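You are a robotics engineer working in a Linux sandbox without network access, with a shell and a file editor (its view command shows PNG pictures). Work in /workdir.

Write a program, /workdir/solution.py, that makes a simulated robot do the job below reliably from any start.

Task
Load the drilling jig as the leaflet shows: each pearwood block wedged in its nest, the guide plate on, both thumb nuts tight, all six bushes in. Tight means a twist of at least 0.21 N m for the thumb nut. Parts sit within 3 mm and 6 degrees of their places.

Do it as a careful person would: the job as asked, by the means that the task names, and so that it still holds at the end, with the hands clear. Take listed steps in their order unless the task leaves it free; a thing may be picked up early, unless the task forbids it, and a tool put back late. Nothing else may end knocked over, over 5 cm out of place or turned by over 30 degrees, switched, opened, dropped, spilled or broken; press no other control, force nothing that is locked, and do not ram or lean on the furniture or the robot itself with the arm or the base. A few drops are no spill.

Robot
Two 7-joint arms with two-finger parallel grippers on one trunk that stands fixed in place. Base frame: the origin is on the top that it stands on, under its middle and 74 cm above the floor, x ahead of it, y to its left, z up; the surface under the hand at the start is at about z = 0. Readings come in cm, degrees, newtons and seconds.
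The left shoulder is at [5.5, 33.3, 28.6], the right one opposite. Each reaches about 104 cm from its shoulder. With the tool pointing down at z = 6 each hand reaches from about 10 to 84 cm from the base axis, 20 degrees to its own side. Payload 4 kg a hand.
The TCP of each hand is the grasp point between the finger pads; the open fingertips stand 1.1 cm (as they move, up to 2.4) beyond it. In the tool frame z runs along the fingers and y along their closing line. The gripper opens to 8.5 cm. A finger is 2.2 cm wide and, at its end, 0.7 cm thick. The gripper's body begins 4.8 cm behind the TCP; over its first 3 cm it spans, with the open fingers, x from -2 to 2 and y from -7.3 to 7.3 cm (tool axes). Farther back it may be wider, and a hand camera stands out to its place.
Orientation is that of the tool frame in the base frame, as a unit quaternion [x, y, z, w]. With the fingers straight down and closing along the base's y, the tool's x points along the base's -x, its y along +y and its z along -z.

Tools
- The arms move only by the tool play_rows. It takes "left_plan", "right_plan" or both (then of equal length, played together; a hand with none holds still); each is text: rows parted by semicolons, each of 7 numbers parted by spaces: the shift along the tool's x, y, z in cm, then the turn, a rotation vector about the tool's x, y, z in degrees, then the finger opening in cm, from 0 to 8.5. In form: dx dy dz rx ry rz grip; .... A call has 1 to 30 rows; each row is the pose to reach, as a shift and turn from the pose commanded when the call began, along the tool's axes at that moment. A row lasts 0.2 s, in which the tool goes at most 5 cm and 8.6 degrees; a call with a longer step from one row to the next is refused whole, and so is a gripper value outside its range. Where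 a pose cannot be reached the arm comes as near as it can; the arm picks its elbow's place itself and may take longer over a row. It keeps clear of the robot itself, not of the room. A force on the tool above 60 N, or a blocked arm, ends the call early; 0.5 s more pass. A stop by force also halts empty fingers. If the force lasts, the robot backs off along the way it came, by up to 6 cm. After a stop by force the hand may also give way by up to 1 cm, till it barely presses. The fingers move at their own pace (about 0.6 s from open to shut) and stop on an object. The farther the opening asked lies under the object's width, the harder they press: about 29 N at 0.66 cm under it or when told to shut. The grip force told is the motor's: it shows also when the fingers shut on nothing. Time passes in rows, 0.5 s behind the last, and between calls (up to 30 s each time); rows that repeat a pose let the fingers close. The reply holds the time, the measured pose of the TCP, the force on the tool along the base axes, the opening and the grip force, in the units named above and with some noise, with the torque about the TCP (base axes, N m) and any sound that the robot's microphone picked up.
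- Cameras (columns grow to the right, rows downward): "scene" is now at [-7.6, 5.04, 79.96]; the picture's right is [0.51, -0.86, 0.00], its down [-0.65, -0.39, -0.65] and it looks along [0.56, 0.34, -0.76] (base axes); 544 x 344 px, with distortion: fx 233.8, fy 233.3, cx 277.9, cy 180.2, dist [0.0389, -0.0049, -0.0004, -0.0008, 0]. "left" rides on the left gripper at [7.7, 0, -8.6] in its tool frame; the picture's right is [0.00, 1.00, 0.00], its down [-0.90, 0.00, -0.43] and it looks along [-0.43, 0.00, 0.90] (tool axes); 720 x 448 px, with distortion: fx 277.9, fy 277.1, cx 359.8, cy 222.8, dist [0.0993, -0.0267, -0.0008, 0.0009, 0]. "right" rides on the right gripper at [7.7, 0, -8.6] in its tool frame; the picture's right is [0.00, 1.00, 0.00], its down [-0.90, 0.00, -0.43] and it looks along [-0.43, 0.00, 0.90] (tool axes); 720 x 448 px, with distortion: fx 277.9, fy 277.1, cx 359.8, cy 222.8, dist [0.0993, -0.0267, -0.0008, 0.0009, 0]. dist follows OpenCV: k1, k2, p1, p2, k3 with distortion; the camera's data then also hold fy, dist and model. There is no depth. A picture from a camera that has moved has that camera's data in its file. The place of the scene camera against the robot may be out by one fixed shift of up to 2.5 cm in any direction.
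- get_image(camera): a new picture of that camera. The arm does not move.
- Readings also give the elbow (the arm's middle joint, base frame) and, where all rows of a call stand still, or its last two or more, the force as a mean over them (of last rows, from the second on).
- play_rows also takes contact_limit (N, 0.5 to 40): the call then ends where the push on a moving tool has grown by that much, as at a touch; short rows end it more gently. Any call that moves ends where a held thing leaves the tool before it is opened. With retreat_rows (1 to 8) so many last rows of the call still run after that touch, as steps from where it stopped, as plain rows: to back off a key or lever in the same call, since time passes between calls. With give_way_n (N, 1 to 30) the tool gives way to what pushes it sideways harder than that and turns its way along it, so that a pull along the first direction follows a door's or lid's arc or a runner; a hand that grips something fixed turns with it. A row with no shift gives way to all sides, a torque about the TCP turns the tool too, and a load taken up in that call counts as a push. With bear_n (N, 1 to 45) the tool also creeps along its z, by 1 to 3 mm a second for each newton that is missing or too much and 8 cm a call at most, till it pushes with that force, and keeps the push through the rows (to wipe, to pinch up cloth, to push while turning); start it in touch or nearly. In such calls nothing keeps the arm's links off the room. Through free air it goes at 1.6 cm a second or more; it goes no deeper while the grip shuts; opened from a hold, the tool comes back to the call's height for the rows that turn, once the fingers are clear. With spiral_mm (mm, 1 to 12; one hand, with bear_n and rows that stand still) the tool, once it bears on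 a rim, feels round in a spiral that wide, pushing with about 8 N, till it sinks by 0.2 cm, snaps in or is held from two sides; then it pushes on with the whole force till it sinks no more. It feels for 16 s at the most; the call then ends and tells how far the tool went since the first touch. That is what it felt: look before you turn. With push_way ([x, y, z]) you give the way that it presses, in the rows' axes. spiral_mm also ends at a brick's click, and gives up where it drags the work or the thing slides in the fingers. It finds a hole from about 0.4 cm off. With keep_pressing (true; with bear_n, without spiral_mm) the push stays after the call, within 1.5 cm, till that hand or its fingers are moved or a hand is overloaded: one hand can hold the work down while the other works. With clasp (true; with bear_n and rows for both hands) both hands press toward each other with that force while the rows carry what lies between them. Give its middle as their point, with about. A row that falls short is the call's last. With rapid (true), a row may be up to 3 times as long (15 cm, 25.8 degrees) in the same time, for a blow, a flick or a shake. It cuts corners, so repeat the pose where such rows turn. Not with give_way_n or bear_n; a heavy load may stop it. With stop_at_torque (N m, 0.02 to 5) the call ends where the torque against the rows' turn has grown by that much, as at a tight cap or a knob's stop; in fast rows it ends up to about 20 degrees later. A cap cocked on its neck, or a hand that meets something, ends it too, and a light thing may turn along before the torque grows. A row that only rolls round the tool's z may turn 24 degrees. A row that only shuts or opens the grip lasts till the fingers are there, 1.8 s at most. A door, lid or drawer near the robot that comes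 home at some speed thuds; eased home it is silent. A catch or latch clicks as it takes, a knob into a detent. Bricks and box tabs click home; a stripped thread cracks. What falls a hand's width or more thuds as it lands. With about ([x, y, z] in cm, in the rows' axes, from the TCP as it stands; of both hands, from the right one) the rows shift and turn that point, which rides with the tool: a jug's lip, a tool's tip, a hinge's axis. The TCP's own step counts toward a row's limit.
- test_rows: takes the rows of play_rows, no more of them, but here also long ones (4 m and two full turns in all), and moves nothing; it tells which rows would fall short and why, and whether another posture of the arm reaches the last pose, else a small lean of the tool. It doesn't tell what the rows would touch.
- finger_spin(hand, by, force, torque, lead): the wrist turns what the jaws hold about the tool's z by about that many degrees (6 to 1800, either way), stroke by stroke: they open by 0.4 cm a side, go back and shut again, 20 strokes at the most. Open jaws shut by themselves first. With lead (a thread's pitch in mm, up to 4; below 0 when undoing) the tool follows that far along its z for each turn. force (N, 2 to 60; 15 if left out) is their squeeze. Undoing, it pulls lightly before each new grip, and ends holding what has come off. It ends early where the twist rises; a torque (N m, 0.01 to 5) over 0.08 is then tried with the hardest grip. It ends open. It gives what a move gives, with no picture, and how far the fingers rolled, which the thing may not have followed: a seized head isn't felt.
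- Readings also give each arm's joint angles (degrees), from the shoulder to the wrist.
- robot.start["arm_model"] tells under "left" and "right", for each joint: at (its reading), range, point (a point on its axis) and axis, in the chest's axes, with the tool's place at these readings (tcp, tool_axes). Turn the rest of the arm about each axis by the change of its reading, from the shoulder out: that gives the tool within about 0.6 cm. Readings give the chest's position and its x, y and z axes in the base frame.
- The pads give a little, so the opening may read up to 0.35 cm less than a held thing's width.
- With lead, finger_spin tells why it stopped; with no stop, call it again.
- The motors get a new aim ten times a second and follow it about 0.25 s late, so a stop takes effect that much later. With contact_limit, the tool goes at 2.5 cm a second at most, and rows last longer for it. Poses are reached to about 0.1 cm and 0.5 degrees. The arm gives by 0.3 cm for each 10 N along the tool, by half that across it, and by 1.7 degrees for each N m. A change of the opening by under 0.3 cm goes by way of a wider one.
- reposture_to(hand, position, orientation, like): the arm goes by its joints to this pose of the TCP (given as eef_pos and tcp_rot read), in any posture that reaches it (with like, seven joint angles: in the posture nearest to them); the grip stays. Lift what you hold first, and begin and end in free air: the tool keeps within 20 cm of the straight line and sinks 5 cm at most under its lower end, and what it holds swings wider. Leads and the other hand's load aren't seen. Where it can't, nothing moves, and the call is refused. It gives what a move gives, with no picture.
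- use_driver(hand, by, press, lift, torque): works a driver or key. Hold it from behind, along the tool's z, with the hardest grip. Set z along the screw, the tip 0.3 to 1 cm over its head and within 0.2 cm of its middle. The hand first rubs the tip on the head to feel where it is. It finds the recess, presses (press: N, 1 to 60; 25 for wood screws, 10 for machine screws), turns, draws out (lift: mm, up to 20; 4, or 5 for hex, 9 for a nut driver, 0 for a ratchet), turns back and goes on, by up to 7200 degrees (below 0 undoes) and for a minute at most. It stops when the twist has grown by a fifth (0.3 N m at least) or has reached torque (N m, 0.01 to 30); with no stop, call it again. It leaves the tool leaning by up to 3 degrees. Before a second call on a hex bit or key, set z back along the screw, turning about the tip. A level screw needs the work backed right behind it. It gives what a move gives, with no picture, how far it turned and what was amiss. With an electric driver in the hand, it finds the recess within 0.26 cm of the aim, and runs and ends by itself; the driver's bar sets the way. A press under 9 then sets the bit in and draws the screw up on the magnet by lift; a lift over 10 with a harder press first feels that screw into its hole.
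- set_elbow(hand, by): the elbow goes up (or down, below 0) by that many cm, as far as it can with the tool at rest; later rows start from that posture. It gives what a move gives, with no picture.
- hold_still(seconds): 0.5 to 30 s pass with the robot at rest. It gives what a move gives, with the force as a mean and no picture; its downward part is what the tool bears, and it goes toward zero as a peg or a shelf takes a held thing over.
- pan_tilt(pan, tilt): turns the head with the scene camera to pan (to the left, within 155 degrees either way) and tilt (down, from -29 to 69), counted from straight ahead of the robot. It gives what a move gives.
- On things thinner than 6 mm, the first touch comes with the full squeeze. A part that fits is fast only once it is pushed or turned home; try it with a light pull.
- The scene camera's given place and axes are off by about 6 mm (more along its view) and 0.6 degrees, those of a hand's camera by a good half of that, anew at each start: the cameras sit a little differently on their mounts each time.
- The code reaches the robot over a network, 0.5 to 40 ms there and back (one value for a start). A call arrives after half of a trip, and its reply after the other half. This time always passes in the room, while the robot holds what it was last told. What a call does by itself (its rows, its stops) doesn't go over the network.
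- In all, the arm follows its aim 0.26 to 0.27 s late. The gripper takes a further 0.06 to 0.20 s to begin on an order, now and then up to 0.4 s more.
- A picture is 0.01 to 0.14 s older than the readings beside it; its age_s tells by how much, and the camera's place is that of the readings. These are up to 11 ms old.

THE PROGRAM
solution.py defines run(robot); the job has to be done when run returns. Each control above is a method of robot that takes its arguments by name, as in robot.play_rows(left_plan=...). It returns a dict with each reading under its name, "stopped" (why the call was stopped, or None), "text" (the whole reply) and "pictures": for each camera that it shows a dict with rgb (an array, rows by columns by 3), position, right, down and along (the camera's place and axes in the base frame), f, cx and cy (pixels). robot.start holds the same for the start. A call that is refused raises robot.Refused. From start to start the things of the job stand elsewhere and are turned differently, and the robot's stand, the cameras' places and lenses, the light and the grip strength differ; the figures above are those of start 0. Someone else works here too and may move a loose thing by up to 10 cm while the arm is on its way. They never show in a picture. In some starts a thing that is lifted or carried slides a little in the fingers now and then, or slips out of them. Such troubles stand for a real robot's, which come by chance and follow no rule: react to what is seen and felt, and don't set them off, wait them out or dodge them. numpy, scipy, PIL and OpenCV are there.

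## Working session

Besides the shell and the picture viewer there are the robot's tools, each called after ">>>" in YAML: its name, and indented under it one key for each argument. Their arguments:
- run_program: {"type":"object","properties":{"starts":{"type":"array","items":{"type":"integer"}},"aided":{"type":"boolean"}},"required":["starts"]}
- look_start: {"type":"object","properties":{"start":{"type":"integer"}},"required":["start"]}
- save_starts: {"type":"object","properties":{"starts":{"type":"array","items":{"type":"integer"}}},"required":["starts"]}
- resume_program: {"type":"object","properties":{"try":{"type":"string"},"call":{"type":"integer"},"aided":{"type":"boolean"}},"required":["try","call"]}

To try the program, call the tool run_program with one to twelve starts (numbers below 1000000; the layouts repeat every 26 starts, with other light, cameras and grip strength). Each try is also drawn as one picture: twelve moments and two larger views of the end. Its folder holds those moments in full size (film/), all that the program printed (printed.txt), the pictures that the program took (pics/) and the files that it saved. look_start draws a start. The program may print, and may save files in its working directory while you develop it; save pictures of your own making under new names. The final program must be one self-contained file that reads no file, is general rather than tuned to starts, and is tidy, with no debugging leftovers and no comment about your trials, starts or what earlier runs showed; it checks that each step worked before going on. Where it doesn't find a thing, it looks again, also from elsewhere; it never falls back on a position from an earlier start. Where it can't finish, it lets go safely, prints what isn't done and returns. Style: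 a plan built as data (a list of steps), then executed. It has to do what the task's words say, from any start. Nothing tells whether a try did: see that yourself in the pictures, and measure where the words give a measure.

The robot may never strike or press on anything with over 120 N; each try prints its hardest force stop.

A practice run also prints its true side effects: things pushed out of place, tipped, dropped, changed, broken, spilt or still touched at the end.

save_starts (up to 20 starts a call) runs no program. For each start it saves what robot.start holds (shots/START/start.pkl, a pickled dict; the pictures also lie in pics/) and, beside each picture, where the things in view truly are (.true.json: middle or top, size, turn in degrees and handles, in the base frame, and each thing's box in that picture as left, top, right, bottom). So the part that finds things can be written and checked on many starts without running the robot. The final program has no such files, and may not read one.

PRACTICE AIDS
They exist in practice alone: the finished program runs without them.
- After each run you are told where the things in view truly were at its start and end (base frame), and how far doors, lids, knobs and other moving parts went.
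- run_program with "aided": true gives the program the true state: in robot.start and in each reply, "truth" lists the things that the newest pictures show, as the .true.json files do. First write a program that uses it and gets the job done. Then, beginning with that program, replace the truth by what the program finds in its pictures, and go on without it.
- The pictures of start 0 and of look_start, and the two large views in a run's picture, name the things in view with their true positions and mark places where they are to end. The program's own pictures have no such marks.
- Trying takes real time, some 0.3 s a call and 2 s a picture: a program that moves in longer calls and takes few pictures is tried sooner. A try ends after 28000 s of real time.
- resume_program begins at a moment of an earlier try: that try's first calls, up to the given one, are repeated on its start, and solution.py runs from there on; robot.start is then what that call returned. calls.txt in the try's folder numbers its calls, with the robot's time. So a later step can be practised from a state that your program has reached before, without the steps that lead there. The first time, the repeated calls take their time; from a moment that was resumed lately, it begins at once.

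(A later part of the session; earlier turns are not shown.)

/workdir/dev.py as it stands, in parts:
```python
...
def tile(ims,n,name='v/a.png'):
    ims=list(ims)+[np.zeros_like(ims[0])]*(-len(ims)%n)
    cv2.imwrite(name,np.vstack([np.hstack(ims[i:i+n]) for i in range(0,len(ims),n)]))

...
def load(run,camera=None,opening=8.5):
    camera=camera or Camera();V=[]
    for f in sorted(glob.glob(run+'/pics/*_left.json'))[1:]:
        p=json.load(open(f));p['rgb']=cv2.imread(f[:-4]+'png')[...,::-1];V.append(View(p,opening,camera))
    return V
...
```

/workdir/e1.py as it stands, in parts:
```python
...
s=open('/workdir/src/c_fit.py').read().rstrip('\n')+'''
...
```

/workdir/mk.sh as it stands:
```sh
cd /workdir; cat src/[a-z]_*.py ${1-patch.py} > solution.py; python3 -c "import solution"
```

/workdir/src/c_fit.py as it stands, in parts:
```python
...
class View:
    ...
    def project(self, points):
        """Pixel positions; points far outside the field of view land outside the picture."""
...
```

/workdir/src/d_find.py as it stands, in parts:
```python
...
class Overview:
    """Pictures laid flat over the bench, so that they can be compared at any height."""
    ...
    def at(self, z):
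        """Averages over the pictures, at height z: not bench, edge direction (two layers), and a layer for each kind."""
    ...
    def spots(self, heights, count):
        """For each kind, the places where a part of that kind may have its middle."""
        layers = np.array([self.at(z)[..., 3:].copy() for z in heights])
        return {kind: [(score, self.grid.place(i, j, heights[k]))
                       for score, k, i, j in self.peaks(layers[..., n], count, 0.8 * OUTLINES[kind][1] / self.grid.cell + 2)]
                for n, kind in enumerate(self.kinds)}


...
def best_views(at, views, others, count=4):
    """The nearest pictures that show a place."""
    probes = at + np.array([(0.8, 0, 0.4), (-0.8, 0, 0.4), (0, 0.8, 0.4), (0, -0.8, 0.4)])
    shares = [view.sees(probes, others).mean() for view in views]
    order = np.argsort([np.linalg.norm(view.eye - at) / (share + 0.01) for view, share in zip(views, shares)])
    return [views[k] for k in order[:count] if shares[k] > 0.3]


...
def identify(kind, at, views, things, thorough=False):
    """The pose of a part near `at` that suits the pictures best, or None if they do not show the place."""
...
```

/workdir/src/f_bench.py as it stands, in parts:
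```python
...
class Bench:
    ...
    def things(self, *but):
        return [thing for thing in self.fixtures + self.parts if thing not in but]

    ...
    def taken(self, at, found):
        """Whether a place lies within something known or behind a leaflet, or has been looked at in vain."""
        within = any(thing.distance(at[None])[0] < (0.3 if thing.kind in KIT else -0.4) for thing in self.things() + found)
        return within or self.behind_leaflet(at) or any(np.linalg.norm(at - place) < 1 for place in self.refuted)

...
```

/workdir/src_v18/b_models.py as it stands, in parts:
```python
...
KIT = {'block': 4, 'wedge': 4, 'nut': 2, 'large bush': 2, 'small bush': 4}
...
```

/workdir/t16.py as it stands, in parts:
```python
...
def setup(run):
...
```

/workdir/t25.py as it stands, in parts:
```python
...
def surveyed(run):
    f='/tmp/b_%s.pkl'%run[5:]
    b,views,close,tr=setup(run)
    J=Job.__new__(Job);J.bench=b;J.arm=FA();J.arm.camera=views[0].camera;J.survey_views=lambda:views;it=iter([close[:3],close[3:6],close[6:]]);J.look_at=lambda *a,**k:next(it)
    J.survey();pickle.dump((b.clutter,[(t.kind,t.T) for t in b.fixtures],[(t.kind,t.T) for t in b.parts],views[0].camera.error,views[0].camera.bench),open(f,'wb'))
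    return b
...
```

```bash
cd /workdir && cat src/a_geom.py; cat patch.py; cat ex1.py; ls runs | tail -20
```

```text
import itertools
from dataclasses import dataclass
from functools import cached_property, lru_cache
from operator import attrgetter, itemgetter

import cv2
import numpy as np
from scipy import fft, ndimage
from scipy.spatial.transform import Rotation

# ---------------------------------------------------------------- geometry

EX, EY, EZ = np.eye(3)


def unit(v):
    return v / np.maximum(np.linalg.norm(v, axis=-1, keepdims=True), 1e-9)


def turn(axis, degrees):
    return cv2.Rodrigues(unit(np.asarray(axis, float)) * np.radians(degrees))[0]


def rotvec(R):
    return Rotation.from_matrix(R).as_rotvec(degrees=True)


def pose(R=np.eye(3), t=(0, 0, 0)):
    T = np.eye(4)
    T[:3, :3], T[:3, 3] = R, t
    return T


def inverse(T):
    return pose(T[:3, :3].T, -T[:3, :3].T @ T[:3, 3])


def carry(T, points):
    return np.asarray(points, float) @ T[:3, :3].T + T[:3, 3]


def shifted(T, by):
    return pose(T[:3, :3], T[:3, 3] + by)


def raised(T, by):
    return shifted(T, by * EZ)


def nudged(T, step):
    """T shifted by step[:3] and turned about its own origin by step[3:] (radians)."""
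    return pose(cv2.Rodrigues(np.array(step[3:6]))[0] @ T[:3, :3], T[:3, 3] + step[:3])


def angle(a, b):
    return np.degrees(np.arccos(np.clip(unit(a) @ unit(b), -1, 1)))


def bearing(v):
    return np.degrees(np.arctan2(v[1], v[0]))


def apart(A, B):
    """The distance and the angle between two poses."""
    return np.linalg.norm(A[:3, 3] - B[:3, 3]), np.linalg.norm(rotvec(A[:3, :3].T @ B[:3, :3]))


def wrap(degrees, period=360):
    return (degrees + period / 2) % period - period / 2


def swing(a, b):
    """The smallest turn that takes direction a to direction b."""
    axis = np.cross(a, b)
    if np.linalg.norm(axis) < 1e-9:
        axis = np.cross(a, EX if abs(a[0]) < 0.9 else EY)
    return turn(axis, angle(a, b))


def rectangle(x0, x1, y0, y1, z):
    return np.array([(x0, y0, z), (x1, y0, z), (x1, y1, z), (x0, y1, z)], float)


class Shape:
    """A solid made of boxes and upright cylinders, with the edges that a camera sees on it."""

    def __init__(self, spacing=0.3):
        self.spacing = spacing
        self.boxes, self.rods = np.zeros((0, 6)), np.zeros((0, 5))
        self.points, self.tangents = np.zeros((0, 3)), np.zeros((0, 3))
        self.skin = np.zeros((0, 3))

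    def add_edge(self, points, tangents):
        self.points = np.vstack([self.points, points])
        self.tangents = np.vstack([self.tangents, tangents])

    def line(self, a, b):
        n = max(1, round(np.linalg.norm(b - a) / self.spacing))
        self.add_edge(a + np.outer((np.arange(n) + 0.5) / n, b - a), np.tile(unit(b - a), (n, 1)))

    def loft(self, *loops):
        """Edges round each loop of corners, and from each loop to the next."""
        for loop in loops:
            for a, b in zip(loop, np.roll(loop, 1, axis=0)):
                self.line(a, b)
        for lower, upper in zip(loops, loops[1:]):
            for a, b in zip(lower, upper):
                self.line(a, b)

    def ring(self, x, y, z, radius):
        n = max(8, round(2 * np.pi * radius / self.spacing))
        a = np.arange(n) * 2 * np.pi / n
        self.add_edge(np.c_[x + radius * np.cos(a), y + radius * np.sin(a), np.full(n, z)],
                      np.c_[-np.sin(a), np.cos(a), np.zeros(n)])

    def box(self, x0, x1, y0, y1, z0, z1, edges=True):
        low, high = np.sort([(x0, y0, z0), (x1, y1, z1)], axis=0)
        self.boxes = np.vstack([self.boxes, np.r_[(low + high) / 2, (high - low) / 2]])
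        if edges:
            self.loft(rectangle(x0, x1, y0, y1, z0), rectangle(x0, x1, y0, y1, z1))

    def rod(self, x, y, radius, z0, z1, rims=(True, True)):
        self.rods = np.vstack([self.rods, (x, y, (z0 + z1) / 2, radius, (z1 - z0) / 2)])
        for z, shown in zip((z0, z1), rims):
            if shown:
                self.ring(x, y, z, radius)

    def finish(self, gap=0.35):
        """Covers the surface with points, for clearance checks."""
        def steps(half):
            return np.linspace(-half, half, int(2 * half / gap) + 2)
        skin = []
        for box in self.boxes:
            grid = np.stack(np.meshgrid(*map(steps, box[3:])), -1).reshape(-1, 3)
            skin.append(box[:3] + grid[(np.abs(grid) > box[3:] - 1e-6).any(axis=1)])
        for x, y, z, radius, half in self.rods:
            for r in np.linspace(radius, 0, int(radius / gap) + 2):
                a, h = np.meshgrid(np.linspace(0, 2 * np.pi, int(7 * r / gap) + 4, endpoint=False),
                                   steps(half) if r == radius else (-half, half))
                skin.append(np.c_[x + r * np.cos(a.ravel()), y + r * np.sin(a.ravel()), z + h.ravel()])
        self.skin = np.vstack(skin)
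        self.radius = np.linalg.norm(self.skin, axis=1).max()
        return self

    @cached_property
    def corners(self):
        """For each box and cylinder, points whose hull it is."""
        cube = np.array(list(itertools.product((-1, 1), repeat=3)))
        drum = np.array([turn(EZ, yaw)[:, 0] + (0, 0, z) for yaw in range(0, 360, 20) for z in (-1, 1)])
        return ([box[:3] + cube * box[3:] for box in self.boxes]
                + [rod[:3] + drum * rod[[3, 3, 4]] for rod in self.rods])

    def depth(self, R):
        """How far the solid reaches below its origin when it is turned by R."""
        return -(self.skin @ R[2]).min()

    def outline(self, eye):
        """Edge points and their tangents, with the cylinders' limbs as seen from eye."""
        points, tangents = [self.points], [self.tangents]
        for x, y, z, radius, half in self.rods:
            away = np.hypot(eye[0] - x, eye[1] - y)
            if away > radius:
                n = max(1, round(2 * half / self.spacing))
                heights = z + half * ((2 * np.arange(n) + 1) / n - 1)
                for side in (-1, 1):
                    a = np.arctan2(eye[1] - y, eye[0] - x) + side * np.arccos(radius / away)
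                    points.append(np.c_[np.full(n, x + radius * np.cos(a)), np.full(n, y + radius * np.sin(a)), heights])
                    tangents.append(np.tile(EZ, (n, 1)))
        return np.vstack(points), np.vstack(tangents)

    def hides(self, points, eye, grow):
        """Which of the points the solid, grown by so much, hides from eye."""
        ray = eye - points
        ray = np.where(np.abs(ray) < 1e-9, 1e-9, ray)[:, None]
        hidden = np.zeros(len(points), bool)
        if len(self.boxes):
            middle = (self.boxes[:, :3] - points[:, None]) / ray
            half = (self.boxes[:, 3:] + grow) / np.abs(ray)
            hidden |= (np.maximum((middle - half).max(2), 0) < np.minimum((middle + half).min(2), 1)).any(1)
        if len(self.rods):
            to = self.rods[:, :3] - points[:, None]
            length = (ray[..., :2] ** 2).sum(2)
            middle = (to[..., :2] * ray[..., :2]).sum(2) / length
            square = middle ** 2 - ((to[..., :2] ** 2).sum(2) - (self.rods[:, 3] + grow) ** 2) / length
            half = np.sqrt(np.maximum(square, 0))
            level, rise = to[..., 2] / ray[..., 2], (self.rods[:, 4] + grow) / np.abs(ray[..., 2])
            enter = np.maximum(np.maximum(middle - half, level - rise), 0)
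            hidden |= (enter < np.minimum(np.minimum(middle + half, level + rise), 1)).any(1)
        return hidden

    def distance(self, points):
        """Signed distance of each point from the solid."""
        def gap(q):
            return np.sqrt((np.maximum(q, 0) ** 2).sum(2)) + np.minimum(q.max(2), 0)
        best = np.full(len(points), np.inf)
        if len(self.boxes):
            best = gap(np.abs(points[:, None] - self.boxes[:, :3]) - self.boxes[:, 3:]).min(1)
        if len(self.rods):
            to = points[:, None] - self.rods[:, :3]
            q = np.stack([np.hypot(to[..., 0], to[..., 1]), np.abs(to[..., 2])], 2) - self.rods[:, 3:]
            best = np.minimum(best, gap(q).min(1))
        return best




# ======== development logging ========
import pickle, time, traceback
KIND={'pearwood block':'block','locking wedge':'wedge','small drill bush':'small bush','large drill bush':'large bush','thumb nut':'nut','guide plate':'plate'}
class Rec:
    def __init__(s,robot): s.r=robot;s.start=robot.start;s.Refused=robot.Refused;s.log=[];s.n=0;s.truth=[];s.clock=0;s.pics=0
    def __getattr__(s,name):
        def call(**kw):
            rep=getattr(s.r,name)(**kw);s.n+=1
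            s.clock=rep.get('clock',s.clock)
            if rep.get('truth') is not None and name=='get_image': s.truth=rep['truth']
            if name=='get_image': s.pics+=1
            s.log.append((name,kw,{k:({c:{a:b for a,b in p.items() if a!='rgb'} for c,p in v.items()} if k=='pictures' else v) for k,v in rep.items()}))
            return rep
        return call
REC=None;LOG=[];T0=time.time()
def log(*a): LOG.append('c%d p%d t%.0f r%.0f '%(REC.n,REC.pics,REC.clock,time.time()-T0)+' '.join(str(x) for x in a))
def r2(v,n=2): return np.round(v,n).tolist()
def vs(kind,T):
    l=[t for t in REC.truth if KIND.get(t['name'])==kind]
    if not l: return ''
    t=min(l,key=lambda t:np.linalg.norm(T[:3,3]-t['centre']))
    return 'err %s tilt %.0f/%d'%(r2(T[:3,3]-t['centre']),angle(T[:3,2],EZ),t['tilt'])
def wrap_(cls,name,after,before=None):
    f=getattr(cls,name) if isinstance(cls,type) else cls[name]
    def g(*a,**k):
        if before: before(*a,**k)
        try: out=f(*a,**k)
        except Mishap as m:
            log('  !',name,str(m)[:150]);raise
        if after: after(out,*a,**k)
        return out
    if isinstance(cls,type): setattr(cls,name,g)
    else: cls[name]=g
G=globals()
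wrap_(Job,'survey',lambda o,s:[log('mount',r2(s.arm.camera.error[:3]),r2(np.degrees(s.arm.camera.error[3:])),'jig',r2(s.bench.jig.at),r2(bearing(s.bench.jig.T[:2,0])))]+[log(' ',t.kind,r2(t.at,1),'t%.0f'%angle(t.T[:3,2],EZ),r2(t.score)) for t in s.bench.things()[1:]])
wrap_(Job,'install',None,lambda s,p:log('==',p.name))
wrap_(Hand,'inspect',lambda o,s,p:log('inspect',p.kind,len(o),r2(p.at),r2(p.score),vs(p.kind,p.T)))
wrap_(Hand,'search',lambda o,s,k,n:log('found',r2(o.at)),lambda s,k,n:log('search',k,n))
wrap_(Hand,'pick_up',lambda o,s,p,g,v:log('picked',s.arm.opening),lambda s,p,g,v:log('grip',p.kind,'lean %.0f>%.0f'%(lean_of(p.T@inverse(g.held)),lean_of(g.target@inverse(g.held))),'w',r2(g.width),r2(g.opening),'held',r2(g.held[:3,3]),'to',r2(g.target[:3,3],1)))
_lal=Hand.look_at_load
def lal(s):
    h=s.grip.held;_lal(s)
    log('load',r2((s.grip.held-h)[:3,3]),r2(rotvec(s.grip.held[:3,:3]@h[:3,:3].T),1),vs(s.load.kind,s.load.T))
    HELDS.append((REC.pics,s.load.kind,h,s.arm.opening,s.arm.camera.error.copy(),s.arm.camera.bench))
Hand.look_at_load=lal;HELDS=[]
wrap_(Arm,'press',lambda o,s,f,**k:(k or s.reply['stopped']) and log('  press',f,k,r2(s.T[:3,3]),s.reply['left_contact_force'],(s.reply['stopped'] or '')[27:90],[l for l in s.reply['text'].split('\n') if 'hear' in l]))
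wrap_(Arm,'spin',lambda o,s,*a:log('  spin',o,r2(s.T[:3,3]),s.reply.get('fingers rolled'),[l for l in s.reply['text'].split('\n') if 'stop' in l or 'sound' in l or 'hear' in l]))
wrap_(Arm,'reaches',lambda o,s,p:o or log('  unreachable',r2(p[-1][:3,3],1),r2(s.polar(p[-1]),0),REC.log[-1][2]['text'][:200]))
wrap_(Job,'sink',lambda o,s,h,*a,**k:log('sink',r2((s.arm.T-h)[:3,3])))
wrap_(Hand,'let_go',None,lambda s,*a:log('let go',r2((s.arm.T@s.grip.held-s.grip.target)[:3,3])))
wrap_(Arm,'call',lambda o,s,c,**k:c=='set_elbow' and log('  elbow',s.joints))
wrap_(Job,'check',None,lambda s,p:log('== check'))
wrap_(Place,'holds',lambda o,s,p,j:p.seen and np.linalg.norm(p.at-s.poses(j)[0][:3,3])<1.5 and log('sits',s.name,o,r2(p.score),p.seen,r2(p.at-s.poses(j)[0][:3,3]),'t%.0f'%(angle(p.T[:3,2],EZ) if p.kind in ROUND else min(apart(p.T,T)[1] for T in s.poses(j))),vs(p.kind,p.T)))
wrap_(Hand,'put_aside',None,lambda s:log('put aside'))
wrap_(Hand,'go',None)
wrap_(Job,'attempt',None)
wrap_(Job,'set_aside',None,lambda s,p:log('aside',p.kind,r2(p.at,1)))
wrap_(Arm,'reposture',lambda o,s,T:log('  reposture',s.joints),lambda s,T:log('  flipped',s.joints))
_run=run
def run(robot):
    global REC
    REC=Rec(robot)
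    try: _run(REC)
    except Exception: print(traceback.format_exc()[-900:])
    finally:
        open('log.txt','w').write('\n'.join(LOG)+'\n');pickle.dump((REC.log,HELDS,{k:v for k,v in robot.start.items() if k!='pictures'}),open('rec.pkl','wb'))
        print('calls',REC.n,'pics',REC.pics,'clock %.0f real %.0f'%(REC.clock,time.time()-T0))
def run(robot):
    arm=Arm.__new__(Arm);arm.robot=robot;arm.side='left';arm.bias=np.zeros(3);arm.grip=4;arm.read(robot.start)
    for rep in range(2):
        arm.set_grip(0);arm.play([arm.T]*3);T0=arm.T;r=arm.reply;print('grip',r['left_gripper_force'],r['left_opening'],r['left_wrist_torque'],r['left_eef_pos']);out=[]
        for k in range(14):
            r=robot.play_rows(left_plan='0 0 0 0 0 3 0;0 0 0 0 0 3 0;0 0 0 0 0 3 0');arm.read(r)
            out.append('%.0f:%.2f'%(rotvec(T0[:3,:3].T@arm.T[:3,:3])[2],r['left_wrist_torque'][2]))
        print(' '.join(out),r['left_gripper_force'],r['left_opening'],r['left_contact_force'])
        arm.set_grip(4);arm.play(between(arm.T,T0@pose(turn(EZ,-20),(0,0,.25))))
    for f in (20,40,60):
        r=robot.finger_spin(hand='left',by=60,force=f,torque=.3,lead=1.25);print(f,r['fingers rolled'],r['stopped'],r['text'].split('head pan')[1][20:]);arm.read(r);arm.grip=4;arm.play(between(arm.T,T0))
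022_start9
023_start10
023_start17
023_start18
023_start20
023_start25
023_start6
023_start7
023_start9
024_start17
025_start17
026_start104
026_start107
026_start111
026_start116
026_start118
026_start121
026_start127
026_start128
027_start128
```

```bash
cd /workdir && cat runs/027_start128/printed.txt; cat t35.py; python3 t35.py 026_start128 | head -60
```

```text
grip 19.0 2.73 [0.01, 0.04, 0.0] [33.79, 59.96, 9.94]
3:0.03 6:-0.15 9:-0.02 12:-0.09 15:0.04 17:0.35 20:0.21 23:0.21 26:0.23 30:0.23 33:0.24 36:0.15 39:0.08 42:0.08 19.8 2.85 [0.4, 0.3, 0.6]
grip 20.3 2.72 [0.0, -0.01, 0.18] [33.88, 60.06, 9.74]
3:0.08 6:0.17 9:0.17 12:0.10 15:0.14 18:-0.06 21:0.07 24:-0.05 27:-0.03 30:-0.01 33:-0.15 36:0.03 38:0.38 42:0.23 19.8 2.63 [0.0, -0.4, 0.3]
20 11.0 the twist at the wrist rose to the torque asked for 
fingers rolled: 11.0
strokes: 2
stopped: the twist at the wrist rose to the torque asked for
40 60.0 None 
fingers rolled: 60.0
strokes: 1
60 60.0 None 
fingers rolled: 60.0
strokes: 1
import pickle,sys
for run in sys.argv[1:]:
    L,H,S=pickle.load(open('/workdir/runs/%s/rec.pkl'%run,'rb'));print(run)
    for i,(n,k,r) in enumerate(L):
        if n=='finger_spin':
            a=L[i-1][2]['left_joint angles'];b=r['left_joint angles']
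            print('  ',i+1,k['by'],r.get('fingers rolled'),'j3 %.0f>%.0f j7 %.0f>%.0f'%(a[2],b[2],a[6],b[6]),'%.0fs'%(r['clock']-L[i-1][2]['clock']),L[i-1][2]['left_eef_pos'],r['left_eef_pos'],(r['stopped'] or '')[:30],[l for l in r['text'].split('\n') if 'hear' in l or 'sound' in l])
026_start128
   592 720 720.0 j3 12>-44 j7 8>147 50s [33.7, 59.99, 10.54] [33.78, 60.0, 10.37]  []
   596 720 720.0 j3 -3>-53 j7 31>170 50s [33.74, 60.01, 9.83] [33.77, 59.97, 9.58]  []
   600 720 720.0 j3 -8>-59 j7 36>175 50s [33.78, 60.0, 9.74] [33.82, 59.97, 9.59]  []
   604 720 21.0 j3 -14>-22 j7 36>60 12s [33.73, 60.08, 9.94] [33.81, 59.97, 9.91] the twist at the wrist rose to []
   606 60 60.0 j3 -5>-19 j7 14>71 15s [33.77, 59.97, 9.89] [33.79, 59.98, 9.9]  []
   608 720 720.0 j3 1>-45 j7 15>159 62s [33.82, 60.0, 9.89] [33.78, 59.96, 9.99]  []
   612 720 1.0 j3 -1>-1 j7 34>35 12s [33.77, 59.99, 9.91] [33.73, 59.95, 9.91] the twist at the wrist rose to []
   614 60 60.0 j3 8>-8 j7 8>55 7s [33.72, 59.94, 9.98] [33.76, 59.99, 9.98]  []
   616 720 327.0 j3 7>21 j7 12>-24 59s [33.76, 59.97, 9.95] [33.8, 59.95, 9.93] the twist at the wrist rose to []
   618 60 60.0 j3 15>-2 j7 -5>42 14s [33.8, 60.0, 9.89] [33.81, 59.99, 9.9]  []
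   641 -1080 -403.0 j3 10>35 j7 7>-58 58s [33.79, 60.04, 9.79] [33.79, 59.97, 10.2] it turns too hard, or the stro []
   642 -1080 -860.0 j3 35>76 j7 -58>-171 75s [33.79, 59.97, 10.2] [33.69, 60.08, 10.71]  []
   643 -1080 -710.0 j3 76>73 j7 -171>-163 69s [33.69, 60.08, 10.71] [33.77, 59.97, 10.91]  []
   644 -1080 -730.0 j3 73>77 j7 -163>-171 69s [33.77, 59.97, 10.91] [33.76, 60.03, 11.24]  []
   645 -1080 -540.0 j3 77>79 j7 -171>-170 52s [33.76, 60.03, 11.24] [33.69, 59.92, 11.85] it has come off its thread and []
   697 -1080 -874.0 j3 11>46 j7 8>-84 84s [33.77, 60.01, 10.61] [33.79, 60.08, 11.67] the grip shut on nothing []
   698 -1080 0.0 j3 46>46 j7 -84>-84 2s [33.79, 60.08, 11.67] [33.79, 60.08, 11.67] the jaws are shut, and hold no []
   699 -1080 0.0 j3 46>46 j7 -84>-84 2s [33.79, 60.08, 11.67] [33.79, 60.08, 11.67] the jaws are shut, and hold no []
   700 -1080 0.0 j3 46>46 j7 -84>-84 2s [33.79, 60.08, 11.67] [33.79, 60.08, 11.67] the jaws are shut, and hold no []
   701 -1080 0.0 j3 46>46 j7 -84>-84 2s [33.79, 60.08, 11.67] [33.79, 60.08, 11.67] the jaws are shut, and hold no []
   719 -1080 -940.0 j3 1>73 j7 -1>-170 76s [33.77, 59.99, 10.44] [33.76, 59.9, 11.24]  []
   720 -1080 -334.0 j3 73>45 j7 -170>-73 60s [33.76, 59.9, 11.24] [33.66, 59.78, 11.63] the grip shut on nothing []
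   721 -1080 0.0 j3 45>45 j7 -73>-73 2s [33.66, 59.78, 11.63] [33.66, 59.78, 11.63] the jaws are shut, and hold no []
   722 -1080 0.0 j3 45>45 j7 -73>-73 2s [33.66, 59.78, 11.63] [33.66, 59.78, 11.63] the jaws are shut, and hold no []
   723 -1080 0.0 j3 45>45 j7 -73>-73 2s [33.66, 59.78, 11.63] [33.66, 59.78, 11.63] the jaws are shut, and hold no []
   741 -1080 -220.0 j3 -0>69 j7 -0>-171 10s [33.81, 60.01, 10.41] [33.79, 59.99, 10.8] it has come off its thread and []
   752 720 720.0 j3 17>-43 j7 12>146 50s [33.76, 59.97, 10.25] [33.77, 59.97, 10.01]  []
   756 720 720.0 j3 -2>-54 j7 32>171 50s [33.72, 59.99, 9.87] [33.73, 60.0, 9.65]  []
   758 720 720.0 j3 -9>-59 j7 36>175 50s [33.84, 60.09, 9.67] [33.71, 59.99, 9.47]  []
   761 720 326.0 j3 -14>18 j7 36>-22 60s [33.8, 60.08, 9.87] [33.74, 59.81, 9.82]  []
   764 720 231.0 j3 12>-12 j7 -5>47 36s [33.79, 60.07, 9.81] [33.79, 59.98, 9.83] the twist at the wrist rose to []
   767 60 60.0 j3 1>-13 j7 11>60 7s [33.77, 60.07, 9.92] [33.76, 59.99, 9.92]  []
   771 720 38.0 j3 4>7 j7 13>7 15s [33.73, 60.05, 9.87] [33.76, 59.96, 9.87] the twist at the wrist rose to []
   774 60 60.0 j3 9>-7 j7 2>54 15s [33.76, 60.13, 9.85] [33.81, 59.97, 9.81]  []
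   777 720 720.0 j3 9>-51 j7 12>146 79s [33.81, 60.12, 9.93] [33.81, 60.01, 10.1]  []
   780 720 414.0 j3 -10>17 j7 32>-26 77s [33.73, 60.09, 9.85] [33.8, 60.03, 9.85] the twist at the wrist rose to []
   798 -1080 -423.0 j3 10>40 j7 7>-71 49s [33.8, 60.0, 9.76] [33.83, 59.95, 10.09] it turns too hard, or the stro []
   799 -1080 -616.0 j3 40>44 j7 -71>-74 75s [33.83, 59.95, 10.09] [33.84, 60.16, 10.89] the grip shut on nothing []
   800 -1080 0.0 j3 44>44 j7 -74>-74 2s [33.84, 60.16, 10.89] [33.84, 60.15, 10.89] the jaws are shut, and hold no []
   801 -1080 0.0 j3 44>44 j7 -74>-74 2s [33.84, 60.15, 10.89] [33.84, 60.15, 10.89] the jaws are shut, and hold no []
   802 -1080 0.0 j3 44>44 j7 -74>-74 2s [33.84, 60.15, 10.89] [33.84, 60.15, 10.89] the jaws are shut, and hold no []
   819 -1080 -940.0 j3 -2>71 j7 -3>-170 76s [33.78, 59.98, 9.78] [33.85, 59.88, 10.15]  []
   820 -1080 -720.0 j3 71>72 j7 -170>-168 68s [33.85, 59.88, 10.15] [33.77, 60.07, 10.45]  []
   821 -1080 -540.0 j3 72>73 j7 -168>-169 51s [33.77, 60.07, 10.45] [33.8, 59.93, 11.14] it has come off its thread and []
   836 720 720.0 j3 17>-44 j7 13>147 50s [33.73, 59.99, 10.65] [33.75, 59.98, 10.44]  []
   839 720 720.0 j3 -3>-55 j7 32>171 50s [33.83, 60.05, 9.81] [33.71, 59.98, 9.57]  []
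   841 720 720.0 j3 -9>-61 j7 37>175 50s [33.72, 60.01, 9.61] [33.71, 60.01, 9.43]  []
   844 720 394.0 j3 -16>-4 j7 37>21 47s [33.72, 59.99, 9.75] [33.77, 60.09, 9.87] the twist at the wrist rose to []
   847 60 60.0 j3 2>-12 j7 5>55 14s [33.84, 59.98, 9.69] [33.77, 60.07, 9.71]  []
   849 720 263.0 j3 3>-18 j7 13>57 39s [33.73, 60.05, 9.71] [33.8, 59.97, 9.74] the twist at the wrist rose to []
   851 60 60.0 j3 -2>-16 j7 13>65 15s [33.71, 60.08, 9.8] [33.73, 60.02, 9.81]  []
   853 720 248.0 j3 3>-26 j7 14>63 41s [33.76, 60.06, 9.83] [33.77, 59.97, 9.94] the twist at the wrist rose to []
   855 60 60.0 j3 -8>-19 j7 15>65 14s [33.76, 60.06, 9.97] [33.73, 59.99, 9.94]  []
   857 720 249.0 j3 -0>-12 j7 15>20 37s [33.71, 60.04, 9.89] [33.7, 59.99, 10.05] the twist at the wrist rose to []
   879 -1080 -491.0 j3 -4>55 j7 -4>-132 59s [33.87, 60.07, 9.71] [33.89, 60.06, 10.21] it turns too hard, or the stro []
   880 -1080 -770.0 j3 55>73 j7 -132>-169 70s [33.89, 60.06, 10.21] [33.85, 60.05, 10.76]  []
   881 -1080 -501.0 j3 73>58 j7 -169>-120 62s [33.85, 60.05, 10.76] [33.65, 60.04, 11.3] the grip shut on nothing []
   882 -1080 0.0 j3 58>58 j7 -120>-120 2s [33.65, 60.04, 11.3] [33.65, 60.04, 11.3] the jaws are shut, and hold no []
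   883 -1080 0.0 j3 58>58 j7 -120>-120 2s [33.65, 60.04, 11.3] [33.65, 60.04, 11.3] the jaws are shut, and hold no []
```

```bash
cd /workdir && cat lg.py; cat resume.py; cat inject.py; cat sub.py
```

```text
import sys,re
run=sys.argv[1];a=sys.argv[2] if len(sys.argv)>2 else '';b=sys.argv[3] if len(sys.argv)>3 else None;n=int(sys.argv[4]) if len(sys.argv)>4 else 60
on=False;out=[]
for l in open(f'/workdir/runs/{run}/log.txt'):
    if on and b and re.search(b,l): break
    if re.search(a,l): on=True
    if not on or re.search(r'load \[-?0.0, -?0.0, -?0.0\] \[-?0.0, -?0.0|picked|elbow|pull',l): continue
    m=re.search(r'sits .* False .*? \[(.*?)\]',l)
    if m and max(abs(float(x)) for x in m.group(1).split(','))>1.5: continue
    l=re.sub(r' t\d+ r\d+','',l.rstrip(),count=1).replace(', ',',').replace("stopped in row","row").replace('(left hand): the force on the tool changed by as much as was asked','contact').replace("{'spiral_mm': 3}",'spiral').replace('; the commanded pose now lies on the row\'s line','')
    out.append(l[:150])
print('\n'.join(out[:n]))

CASES={1794:(15,['large bush 1','large bush 2','last check']),1829:(16,['large bush 2','last check']),684:(8,['guide plate']),958:(8,['guide plate'])}
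_ts=Bench.take_stock
def ts(s,views):
    overview = Overview(views, BENCH_LOW, BENCH_HIGH, KIT)
    s.fixtures, s.parts = [s.foot, s.jig], []
    s.find_fixtures(overview)
    s.fixtures.append(Thing('stand',s.jig.T@pose(t=(-11.65,0,1.7))))
    s.parts=s.find_plate(overview) if DONE<9 else []
    for pl in PL[:DONE]:
        t=Thing(pl.kind,pl.poses(s.jig)[0]);t.place=pl;t.tight=True;s.parts.append(t)
    if DONE==15: s.parts.append(Thing('large bush',PL[15].poses(s.jig)[0]))
    for kind, spots in overview.spots([0.6,1.2, 2.0, 2.8]+[7.2,8]*(DONE>9), 60).items():
        n=KIT[kind]-sum(p.kind==kind for p in s.parts)
        if n: s.parts += s.find_parts(kind, spots, views, n)
    s.find_clutter(overview)
Bench.take_stock=ts
_bp=build_plan
def build_plan(places):
    global PL,DONE
    PL=places;DONE,names=CASES.get(round(REC.start['clock']),(5,['wedge 2','wedge 3','wedge 4','guide plate']))
    return [('open',lambda j:(j.arm.set_grip(8.5),True)[1]),('survey',Job.survey),('u',lambda j:(setattr(j,'upset',True),True)[1])]+[s for s in _bp(places) if s[0] in names]
_run2=run
def run(robot):
    class R:
        def __getattr__(s,n): return getattr(robot,n)
    r=R();rep=robot.get_image(camera='left');r.start={**robot.start,**rep,'clock':robot.start['clock']}
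    _run2(r)

import random
_travel=Hand.travel;DROPS=[];RNG=random.Random()
def travel(s,T,opening=None):
    if s.load and RNG.random()<(0.15 if s.load.kind!='plate' else .9 if DROPS.count('plate')<1 else .3) and len(DROPS)<7:
        arm=s.arm;DROPS.append(s.load.kind)
        path=s.route(arm.T,T,s.bench.terrain(s.load),s.body(arm.opening))
        k=RNG.randrange(1,len(path)) if len(path)>1 else 1
        arm.play(path[:k]);w=arm.opening
        a=arm.rows(between(arm.T,path[k-1]))['left_plan'];arm.grip=w+.7
        arm.call('play_rows',**arm.rows([arm.T,arm.T]+between(arm.T,path[min(k,len(path)-1)])[:1]));arm.set_grip(0)
        log('INJECT drop',s.load.kind,r2((arm.T@s.grip.held)[:3,3],1),'lean %.0f'%lean_of(arm.T));s.check_hold()
    return _travel(s,T,opening)
Hand.travel=travel
MISHAPS=4
_att=Job.attempt
def att(s,name,*a):
    try: _att(s,name,*a)
    except Failure as f:
        print('FAILED',f);log('FAILED',f)
        if not any(w in name for w in('block','wedge','bush','nut')) or sum('FAILED' in l for l in LOG)>1: raise
Job.attempt=att
def sub(f,a,b,n=1):
    f='/workdir/src/'+f if '/' not in f else f
    s=open(f).read(); assert a in s,(f,a); open(f,'w').write(s.replace(a,b,n))
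```

```bash
cd /workdir && cat > t37.py <<'E'
import pickle,sys,glob,os
for d in sorted(glob.glob('runs/02[0-6]*')):
    f=d+'/rec.pkl'
    if not os.path.exists(f): continue
    try: L=pickle.load(open(f,'rb'))[0]
    except Exception as e: continue
    seq=[];last=-99;g=[]
    for i,(n,k,r) in enumerate(L):
        if n=='finger_spin':
            if i-last>9: seq.append([])
            last=i
            seq[-1].append('%d%s@%.1f'%(r.get('fingers rolled') or 0,'T' if 'rose to the torque' in r['text'] else '',r['left_eef_pos'][2]))
        if r.get('left_gripper_force'): g.append(r['left_gripper_force'])
    if seq: print(d[5:],'g%.0f'%sorted(g)[int(.9*len(g))],' | '.join(' '.join(s) for s in seq[:3]))
E
python3 t37.py
```

```text
022_start22 g36 720@10.4 720@9.6 720@9.7 11T@9.6 1T@9.5 | 720@10.2 720@9.4 720@9.5 20T@9.6 1T@9.5
023_start10 g26 720@10.3 720@9.5 720@9.5 11T@9.8 1T@9.8 | 720@10.3 720@9.5 720@9.5 10T@9.7 1T@9.7
023_start17 g29 720@10.3 720@9.6 720@9.5 52T@9.9 1T@9.9 | 720@10.4 720@9.6 720@9.6 20T@9.9 1T@9.9
023_start18 g29 720@10.5 720@9.8 720@9.7 11T@9.9 2T@9.9 | 720@10.4 720@9.6 720@9.5 45T@9.7 1T@9.7
023_start20 g25 720@10.3 720@9.7 720@9.4 11T@9.8 1T@9.8 | 720@10.3 720@9.7 720@9.5 21T@9.8 1T@9.8
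023_start25 g29 720@10.3 720@9.6 720@9.4 10T@9.6 1T@9.5 | 720@10.2 720@9.5 720@9.5 11T@9.8 1T@9.8
023_start6 g41 720@10.2 720@9.5 720@9.5 11T@9.5 1T@9.5 | 720@10.1 720@9.5 720@9.5 61T@9.5 1T@9.5
023_start7 g43 720@10.2 720@9.4 720@9.4 1T@9.6 1T@9.5 | 720@10.3 720@9.4 720@9.4 11T@9.6 1T@9.5
023_start9 g28 720@10.2 720@9.6 720@9.4 21T@9.7 1T@9.7 | 720@10.3 720@9.6 720@9.3 1T@9.8 60@9.9 | -790@10.0 -720@10.3 -720@11.0
026_start104 g42 720@10.2 720@9.5 720@9.5 11T@9.7 2T@9.8 | 720@10.2 720@9.5 720@9.4 20T@9.7 17T@9.7
026_start107 g42 720@10.2 720@9.4 720@9.5 21T@9.7 1T@9.7 | 720@10.3 720@9.6 720@9.5 11T@9.8 10T@9.7
026_start111 g21 720@10.2 720@9.5 720@9.4 483@9.9 412T@9.9 1T@9.7 | 720@10.3 720@9.5 720@9.6 45T@9.8 60@9.8 220T@10.0 60@9.9 138T@9.8 60@9.7 220T@9.9 | -790@10.1 -720@10.4 -720@10.7 -360@11.3
026_start116 g25 720@10.3 720@9.5 720@9.5 44T@9.8 60@9.8 110T@9.8 22T@9.8 | 720@10.4 720@9.6 720@9.5 373T@10.1 49T@9.8
026_start118 g25 720@10.2 720@9.6 720@9.5 44T@9.7 60@9.7 45T@9.7 1T@9.7 | 720@10.3 720@9.6 681T@9.5 2T@9.9
026_start121 g38 720@10.4 720@9.5 694T@9.5 1T@9.8 | 720@10.2 720@9.6 720@9.5 1T@9.8 0T@9.8
026_start128 g20 720@10.4 720@9.6 720@9.6 21T@9.9 60@9.9 720@10.0 1T@9.9 60@10.0 327T@9.9 60@9.9 | -403@10.2 -860@10.7 -710@10.9 -730@11.2 -540@11.8 | -874@11.7 0@11.7 0@11.7 0@11.7 0@11.7
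```

```bash
cd /workdir && python3 lg.py 026_start116 'mount' '== block 1' 40; python3 lg.py 026_start116 '== small bush 4' '== large bush 1' 70; cat t16.py; cat t25.py
```

```text
c76 p31 mount [0.01,0.01,0.17] [-0.07,-0.2,0.18] jig [33.84,46.01,-0.0] -0.02
c76 p31   jig [33.8,46.0,-0.0] t0 0.67
c76 p31   nut board [29.6,21.0,0.0] t0 0.68
c76 p31   slot board [26.6,85.2,0.0] t0 0.52
c76 p31   leaflet [51.4,47.3,0.0] t0 0.45
c76 p31   stand [22.2,46.0,1.8] t1 0.0
c76 p31   plate [22.2,46.0,1.8] t1 0.52
c76 p31   block [11.3,83.3,1.3] t0 0.64
c76 p31   block [40.6,66.1,2.3] t90 0.57
c76 p31   block [18.3,75.1,2.3] t90 0.57
c76 p31   block [10.8,65.1,1.3] t0 0.56
c76 p31   wedge [32.4,83.6,2.0] t0 0.54
c76 p31   wedge [36.1,90.5,2.0] t0 0.53
c76 p31   wedge [45.6,59.6,2.0] t0 0.51
c76 p31   wedge [23.6,68.1,2.0] t0 0.46
c76 p31   nut [36.8,18.5,3.0] t0 0.48
c76 p31   nut [35.0,23.6,2.6] t0 0.46
c76 p31   large bush [15.7,44.0,1.1] t0 0.53
c76 p31   large bush [34.8,28.4,1.5] t81 0.32
c76 p31   small bush [46.8,29.0,1.2] t0 0.54
c76 p31   small bush [46.1,48.4,1.2] t0 0.53
c76 p31   small bush [50.9,19.3,1.1] t0 0.48
c76 p31   small bush [34.4,-4.4,1.2] t174 0.18
c703 p125 == small bush 4
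c719 p130 inspect small bush 0 [34.36,-4.38,1.21] 0.18
c719 p130 search small bush [34.36034325 -4.37837005  1.20897261]
c749 p140 inspect small bush 5 [34.99,-18.11,1.04] 0.29
c749 p140 found [34.99,-18.11,1.04]
c764 p145 inspect small bush 5 [34.82,-18.57,1.36] 0.25
c764 p145   ! install there is no room for the fingers round the small bush
c765 p145 == small bush 4
c780 p150 inspect small bush 0 [34.82,-18.57,1.36] 0.25
c780 p150 search small bush [ 34.81636208 -18.57414055   1.35709623]
c810 p160 inspect small bush 5 [34.81,-18.51,1.18] 0.26
c810 p160 found [34.81,-18.51,1.18]
c825 p165 inspect small bush 0 [34.81,-18.51,1.18] 0.26
c825 p165   ! install the small bush cannot be made out
c826 p165 == small bush 4
c841 p170 inspect small bush 0 [34.81,-18.51,1.18] 0.26
c841 p170 search small bush [ 34.81039431 -18.51041534   1.1799422 ]
c871 p180 inspect small bush 0 [34.76,-18.39,1.15] 0.26
c886 p185 inspect small bush 0 [34.78,-7.57,1.14] 0.25
c887 p185   unreachable [35.0,-25.2,7.3] [-63.0,65.0,7.0,0.0,0.0,-70.0] left hand would fall short: row 7,8 (row 7: the arm would meet the other arm; 
c888 p185   unreachable [35.0,-25.2,7.3] [-63.0,65.0,7.0,0.0,0.0,-90.0] left hand would fall short: row 6 (row 6: the arm would meet the other arm; sh
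c889 p185   unreachable [35.0,-25.2,7.3] [-63.0,65.0,7.0,0.0,0.0,-50.0] left hand would fall short: row 9,10 (row 9: the arm would meet the other arm;
c890 p185   unreachable [35.0,-25.2,7.3] [-63.0,65.0,7.0,0.0,0.0,-110.0] left hand would fall short: row 6 (row 6: the arm would meet the other arm; s
c891 p185   unreachable [35.0,-25.2,7.3] [-63.0,65.0,7.0,0.0,0.0,-30.0] left hand would fall short: row 11,12,13 (row 11: the arm would meet the other
c892 p185   unreachable [35.0,-25.2,7.3] [-63.0,65.0,7.0,0.0,0.0,-130.0] left hand would fall short: row 7,8 (row 7: the arm would meet the other arm;
c893 p185   unreachable [35.0,-25.2,7.3] [-63.0,65.0,7.0,0.0,0.0,-10.0] left hand would fall short: row 13,14,15 (row 13: the arm would meet the other
c894 p185   unreachable [35.0,-25.2,7.3] [-63.0,65.0,7.0,0.0,0.0,10.0] left hand would fall short: row 16,17,18 (row 16: the arm would meet the other 
c895 p185   unreachable [35.0,-25.2,7.3] [-63.0,65.0,7.0,0.0,0.0,30.0] left hand would fall short: row 18,19,20,21 (row 18: the arm would meet the oth
c896 p185   unreachable [35.0,-25.2,7.3] [-63.0,65.0,7.0,0.0,0.0,50.0] left hand would fall short: row 20,21,22,23 (row 20: the arm would meet the oth
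c897 p185   unreachable [35.0,-25.2,7.3] [-63.0,65.0,7.0,0.0,0.0,70.0] left hand would fall short: row 20,21,22,23,24 (row 20: the arm would meet the 
c898 p185   unreachable [35.0,-25.2,7.3] [-63.0,65.0,7.0,0.0,0.0,90.0] left hand would fall short: row 21,22,23,24 (row 21: the arm would meet the oth
c899 p185   unreachable [35.0,-25.2,7.3] [-63.0,65.0,7.0,0.0,0.0,110.0] left hand would fall short: row 20,21,22,23,24 (row 20: the arm would meet the
c900 p185   unreachable [35.0,-25.2,7.3] [-63.0,65.0,7.0,0.0,0.0,130.0] left hand would fall short: row 20,21,22,23,24 (row 20: joint 7 at its end (1 
c900 p185   ! inspect a place cannot be seen from two sides
c900 p185   ! search a place cannot be seen from two sides
c900 p185   ! install a place cannot be seen from two sides
c901 p185 == small bush 4
c901 p185 search small bush None
c963 p212 inspect small bush 5 [34.43,-4.55,1.29] 0.27
c963 p212 found [34.43,-4.55,1.29]
c978 p217 inspect small bush 5 [34.47,-5.05,1.3] 0.26
c980 p217   unreachable [47.2,22.2,2.9] [5.0,46.0,3.0,-28.0,11.0,-111.0] left hand would fall short: row 23,24 (row 23: joint 6,7 at its end (1 is at 
c982 p217 grip small bush lean 5>30 w 1.6 2.3 held [-0.3,0.0,1.96] to [47.0,21.5,1.1]
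c992 p218   ! go row 7 contact,as far along as th
c992 p218   ! pick_up row 7 contact,as far along as th
c992 p218   ! install row 7 contact,as far along as th
c993 p218 == small bush 4
c1009 p223 inspect small bush 0 [34.5,-5.05,1.3] 0.26
c1009 p223 search small bush [34.49918023 -5.05394573  1.30481709]
c1039 p233 inspect small bush 0 [34.77,-7.59,1.11] 0.24
c1054 p238 inspect small bush 0 [34.48,-3.73,0.96] 0.23
c1069 p243 inspect small bush 0 [21.21,-13.57,0.9] 0.21
c1084 p248 inspect small bush 0 [29.43,-13.52,1.1] 0.18
c1153 p275 inspect small bush 5 [16.59,31.0,1.1] 0.45
c1153 p275 found [16.59,31.0,1.1]
c1162 p277 inspect small bush 2 [16.6,31.01,1.19] 0.47
c1164 p277 grip small bush lean 31>30 w 1.6 2.8 held [0.3,-0.0,2.25] to [16.0,65.5,1.1]
c1181 p279 let go [0.09,0.08,0.1]
c1185 p279 == small bush 4
c1192 p281 inspect small bush 2 [16.09,65.53,1.1] 0.45
c1194 p281 grip small bush lean 0>0 w 1.6 2.8 held [0.0,-0.0,2.69] to [33.8,41.6,7.0]
c1217 p283 sink [0.1,-0.06,0.86]
c1218 p283   press 6 spiral [33.99,41.57,9.62] [-0.5,-0.1,-0.1] ): it sank and bears again,or is held from two sides; the comm []
c1220 p283 let go [0.1,-0.05,-0.13]
c1229 p285 sits small bush 4 True 0.77 90 [0.1,-0.02,-0.0] t1
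from dev import *
class FA(Arm):
    def __init__(s): s.foot=np.array([6,33,0.]);s.shoulder=s.foot+28.6*EZ;s.shunned=[]
def setup(run):
    L,H,S=pickle.load(open(run+'/rec.pkl','rb'))
    cam=Camera();fs=sorted(glob.glob(run+'/pics/*_left.json'),key=lambda f:int(os.path.basename(f).split('_')[0]))[1:32];V=[]
    for f in fs:
        p=json.load(open(f));p['rgb']=cv2.imread(f[:-4]+'png')[...,::-1];V.append(View(p,8.5,cam))
    views,close=V[:22],V[22:]
    b=Bench(np.array([*S['arm_model']['left']['point'][0][:2],0.]))
    cam.bench=np.median(np.vstack([view.rgb[20:240:8, 20:700:8].reshape(-1, 3) for view in views]), 0)
    tr=[]
    for name,kw,rep in [l for l in L if l[0]=='get_image'][:31]:
        for t in rep.get('truth') or []:
            if not any(t['name']==o['name'] and np.linalg.norm(np.subtract(t['centre'],o['centre']))<.5 for o in tr): tr.append(t)
    return b,views,close,tr
if __name__=='__main__':
    run='runs/'+sys.argv[1];b,views,close,tr=setup(run)
    b.find_jig(views);fit(b.jig, close + views[::3], [], (4, 3, 2, 1.5, 1.5, 1.5), ON_BENCH, calibrate=True)
    for v in views:v.update()
    ov=Overview(views+close[1::3],BENCH_LOW,BENCH_HIGH,KIT);b.fixtures=[b.foot,b.jig]
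    for k,t in (('leaflet',30),('nut board',90),('slot board',90)):
        print(k,[(g.at.round(1).tolist(),round(bearing(g.T[:2,0])),round(g.score,2)) for g in b.best_fits(ov,k,8,turned=t)])
    for t in tr: print(t['name'],t['centre'],t.get('size'),t.get('turn'))
    m=ov.at(0.1);cv2.imwrite('v/a.png',np.clip(np.dstack([m[...,0],np.hypot(m[...,1],m[...,2])*2,m[...,0]*0])*255,0,255).astype('u1')[::-1,::-1].repeat(2,0).repeat(2,1))
from t16 import *
def surveyed(run):
    f='/tmp/b_%s.pkl'%run[5:]
    b,views,close,tr=setup(run)
    J=Job.__new__(Job);J.bench=b;J.arm=FA();J.arm.camera=views[0].camera;J.survey_views=lambda:views;it=iter([close[:3],close[3:6],close[6:]]);J.look_at=lambda *a,**k:next(it)
    J.survey();pickle.dump((b.clutter,[(t.kind,t.T) for t in b.fixtures],[(t.kind,t.T) for t in b.parts],views[0].camera.error,views[0].camera.bench),open(f,'wb'))
    return b
if __name__=='__main__':
  ims=[]
  for run in sys.argv[1:]:
    b=surveyed(run);h=height_map(b.things(),FLOOR_PLAN)
    im=np.dstack([np.clip(h*30+60*(h>0),0,255),np.clip(h*30,0,255),b.clutter*55]).astype('u1')[::-1,::-1]
    ims.append(cv2.resize(im,None,fx=.6,fy=.6,interpolation=cv2.INTER_AREA))
  tile(ims,2)
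```

```bash
cd /workdir && sh mk.sh && cat dev.py && cat > t38.py <<'E'
from t25 import *
import time
run='runs/'+sys.argv[1];at=np.array(eval(sys.argv[2]));kind=sys.argv[3] if len(sys.argv)>3 else 'small bush'
t=time.time();b=surveyed(run);print(time.time()-t)
b2,views,close,tr=setup(run)
cam=views[0].camera;cam.error=pickle.load(open('/tmp/b_%s.pkl'%run[5:],'rb'))[3]
V=views+close[1::3]
ov=Overview(V,BENCH_LOW,BENCH_HIGH,KIT)
b.parts=[p for p in b.parts if p.kind!=kind]
for n,(s,p) in enumerate(ov.spots([1.2,2.0,2.8],60)[kind]):
    if not b.taken(p,[]):
        g=identify(kind,p,V,b.things())
        print(n,round(float(s),3),p.round(1),g and (g.at.round(1),round(g.score,2)),'<<<' if np.linalg.norm(p[:2]-at[:2])<1.5 else '')
ims=[]
for v in best_views(at,V,b.things(),6):
    u,w=v.project(at).astype(int);print(np.linalg.norm(v.eye-at).round(1),u,w)
    ims.append(cv2.resize(np.pad(v.rgb,((60,60),(60,60),(0,0)))[w:w+120,u:u+120,::-1],None,fx=3,fy=3))
tile(ims,3)
E
python3 t38.py 026_start116 "[16.6,31,1.1]"
```

```text
import glob,pickle,sys,time,json
exec(''.join(open(f).read() for f in sorted(glob.glob('/workdir/src/[a-z]_*.py'))))
def draw(view,things,k=2,others=True,in_hand=False,crop=None):
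    im=cv2.resize(np.clip(view.rgb,0,255).astype('u1')[...,::-1],None,fx=k,fy=k,interpolation=cv2.INTER_CUBIC)
    for t in things:
        p,_=view.edges(t,[o for o in things if o is not t] if others else [],in_hand)
        for u in view.project(carry(t.T,p)):
            cv2.circle(im,tuple(np.round(((u+.5)*k-.5)*8).astype(int)),8,(0,0,255) if t.kind not in('block','nut') else (0,255,0),-1,cv2.LINE_AA,3)
    if crop is not None:
        c,w=crop;u=((view.project(np.array(c,float))+.5)*k).astype(int);im=cv2.copyMakeBorder(im,w,w,w,w,0);u=np.clip(u,0,view.size*k-1);im=im[u[1]:u[1]+2*w,u[0]:u[0]+2*w]
    return im
def tile(ims,n,name='v/a.png'):
    ims=list(ims)+[np.zeros_like(ims[0])]*(-len(ims)%n)
    cv2.imwrite(name,np.vstack([np.hstack(ims[i:i+n]) for i in range(0,len(ims),n)]))

import os
def load(run,camera=None,opening=8.5):
    camera=camera or Camera();V=[]
    for f in sorted(glob.glob(run+'/pics/*_left.json'))[1:]:
        p=json.load(open(f));p['rgb']=cv2.imread(f[:-4]+'png')[...,::-1];V.append(View(p,opening,camera))
    return V
def truth(run):
    out=[]
    for l in json.load(open(run+'/truth.json')):
        for t in l or []:
            if not any(t['name']==o['name'] and np.linalg.norm(np.subtract(t['centre'],o['centre']))<.5 for o in out): out.append(t)
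    return out
def bgr(v): return np.clip(v.rgb,0,255).astype('u1')[...,::-1]

def pic(run,p,opening=8.5,error=None,bench=None):
    f=sorted(glob.glob(run+'/pics/*_left.json'),key=lambda f:int(os.path.basename(f).split('_')[0]))[p]
    d=json.load(open(f));d['rgb']=cv2.imread(f[:-4]+'png')[...,::-1];c=Camera()
    if error is not None:c.error=error
    if bench is not None:c.bench=bench
    return View(d,opening,c)
62.34080982208252
1 0.398 [46.  48.4  2. ] (array([46.1, 48.4,  1.2]), np.float64(0.54)) 
2 0.388 [50.8 19.4  2. ] (array([50.9, 19.3,  1.1]), np.float64(0.49)) 
4 0.377 [46.8 29.   2. ] (array([46.8, 28.9,  1.1]), np.float64(0.48)) 
6 0.361 [22.  50.4  2. ] (array([22.9, 50.4,  1. ]), np.float64(0.15)) 
7 0.359 [22.2 37.6  2. ] (array([22. , 37.2,  1. ]), np.float64(0.0)) 
8 0.321 [22.2 41.6  2. ] (array([22.2, 41.4,  1.1]), np.float64(0.0)) 
9 0.319 [22.2 47.8  2. ] (array([22.9, 48. ,  1.2]), np.float64(0.05)) 
10 0.317 [22.2 32.   2. ] (array([23.3, 32. ,  0.9]), np.float64(0.09)) 
12 0.298 [22.2 54.6  2. ] (array([22.2, 54.4,  1. ]), np.float64(0.0)) 
14 0.294 [22.2 44.   2. ] (array([22.9, 44.2,  1.3]), np.float64(0.05)) 
15 0.264 [65.  26.   1.2] (array([63.9, 27.3,  0.8]), np.float64(0.12)) 
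24 0.209 [34.8 -4.   2. ] (array([34.3, -4.4,  1.2]), np.float64(0.17)) 
30 0.189 [16.6 31.   2. ] (array([16.6, 31. ,  1.1]), np.float64(0.51)) <<<
31 0.188 [22. 60.  2.] (array([22.2, 60.2,  1. ]), np.float64(0.0)) 
32 0.184 [46.2 49.8  1.2] (array([46.2, 48.7,  1.1]), np.float64(0.2)) 
34 0.177 [32.8 59.6  2.8] (array([33.8, 59.4,  2.7]), np.float64(0.04)) 
40 0.148 [28.6 57.   1.2] (array([28.6, 56.5,  1.2]), np.float64(0.19)) 
47 0.138 [47.4 30.6  2. ] (array([47. , 29.7,  1.4]), np.float64(0.21)) 
48 0.132 [33.   9.6  2.8] (array([32.8,  9.6,  3.1]), np.float64(0.1)) 
49 0.131 [45.  50.6  2.8] (array([45.4, 49.5,  2.3]), np.float64(0.12)) 
53 0.129 [51.  21.   2.8] (array([50.9, 20. ,  1.8]), np.float64(0.17)) 
56 0.127 [16.  44.   2.8] (array([16. , 43.8,  3. ]), np.float64(0.14)) 
57 0.126 [46.4 60.8  1.2] (array([46.2, 60.5,  0.7]), np.float64(0.16)) 
58 0.126 [28.6 35.   1.2] (array([28.6, 35.7,  0.7]), np.float64(0.17)) 
26.6 327 132
27.1 372 180
27.6 426 97
29.9 344 229
31.5 385 245
32.4 307 270
```

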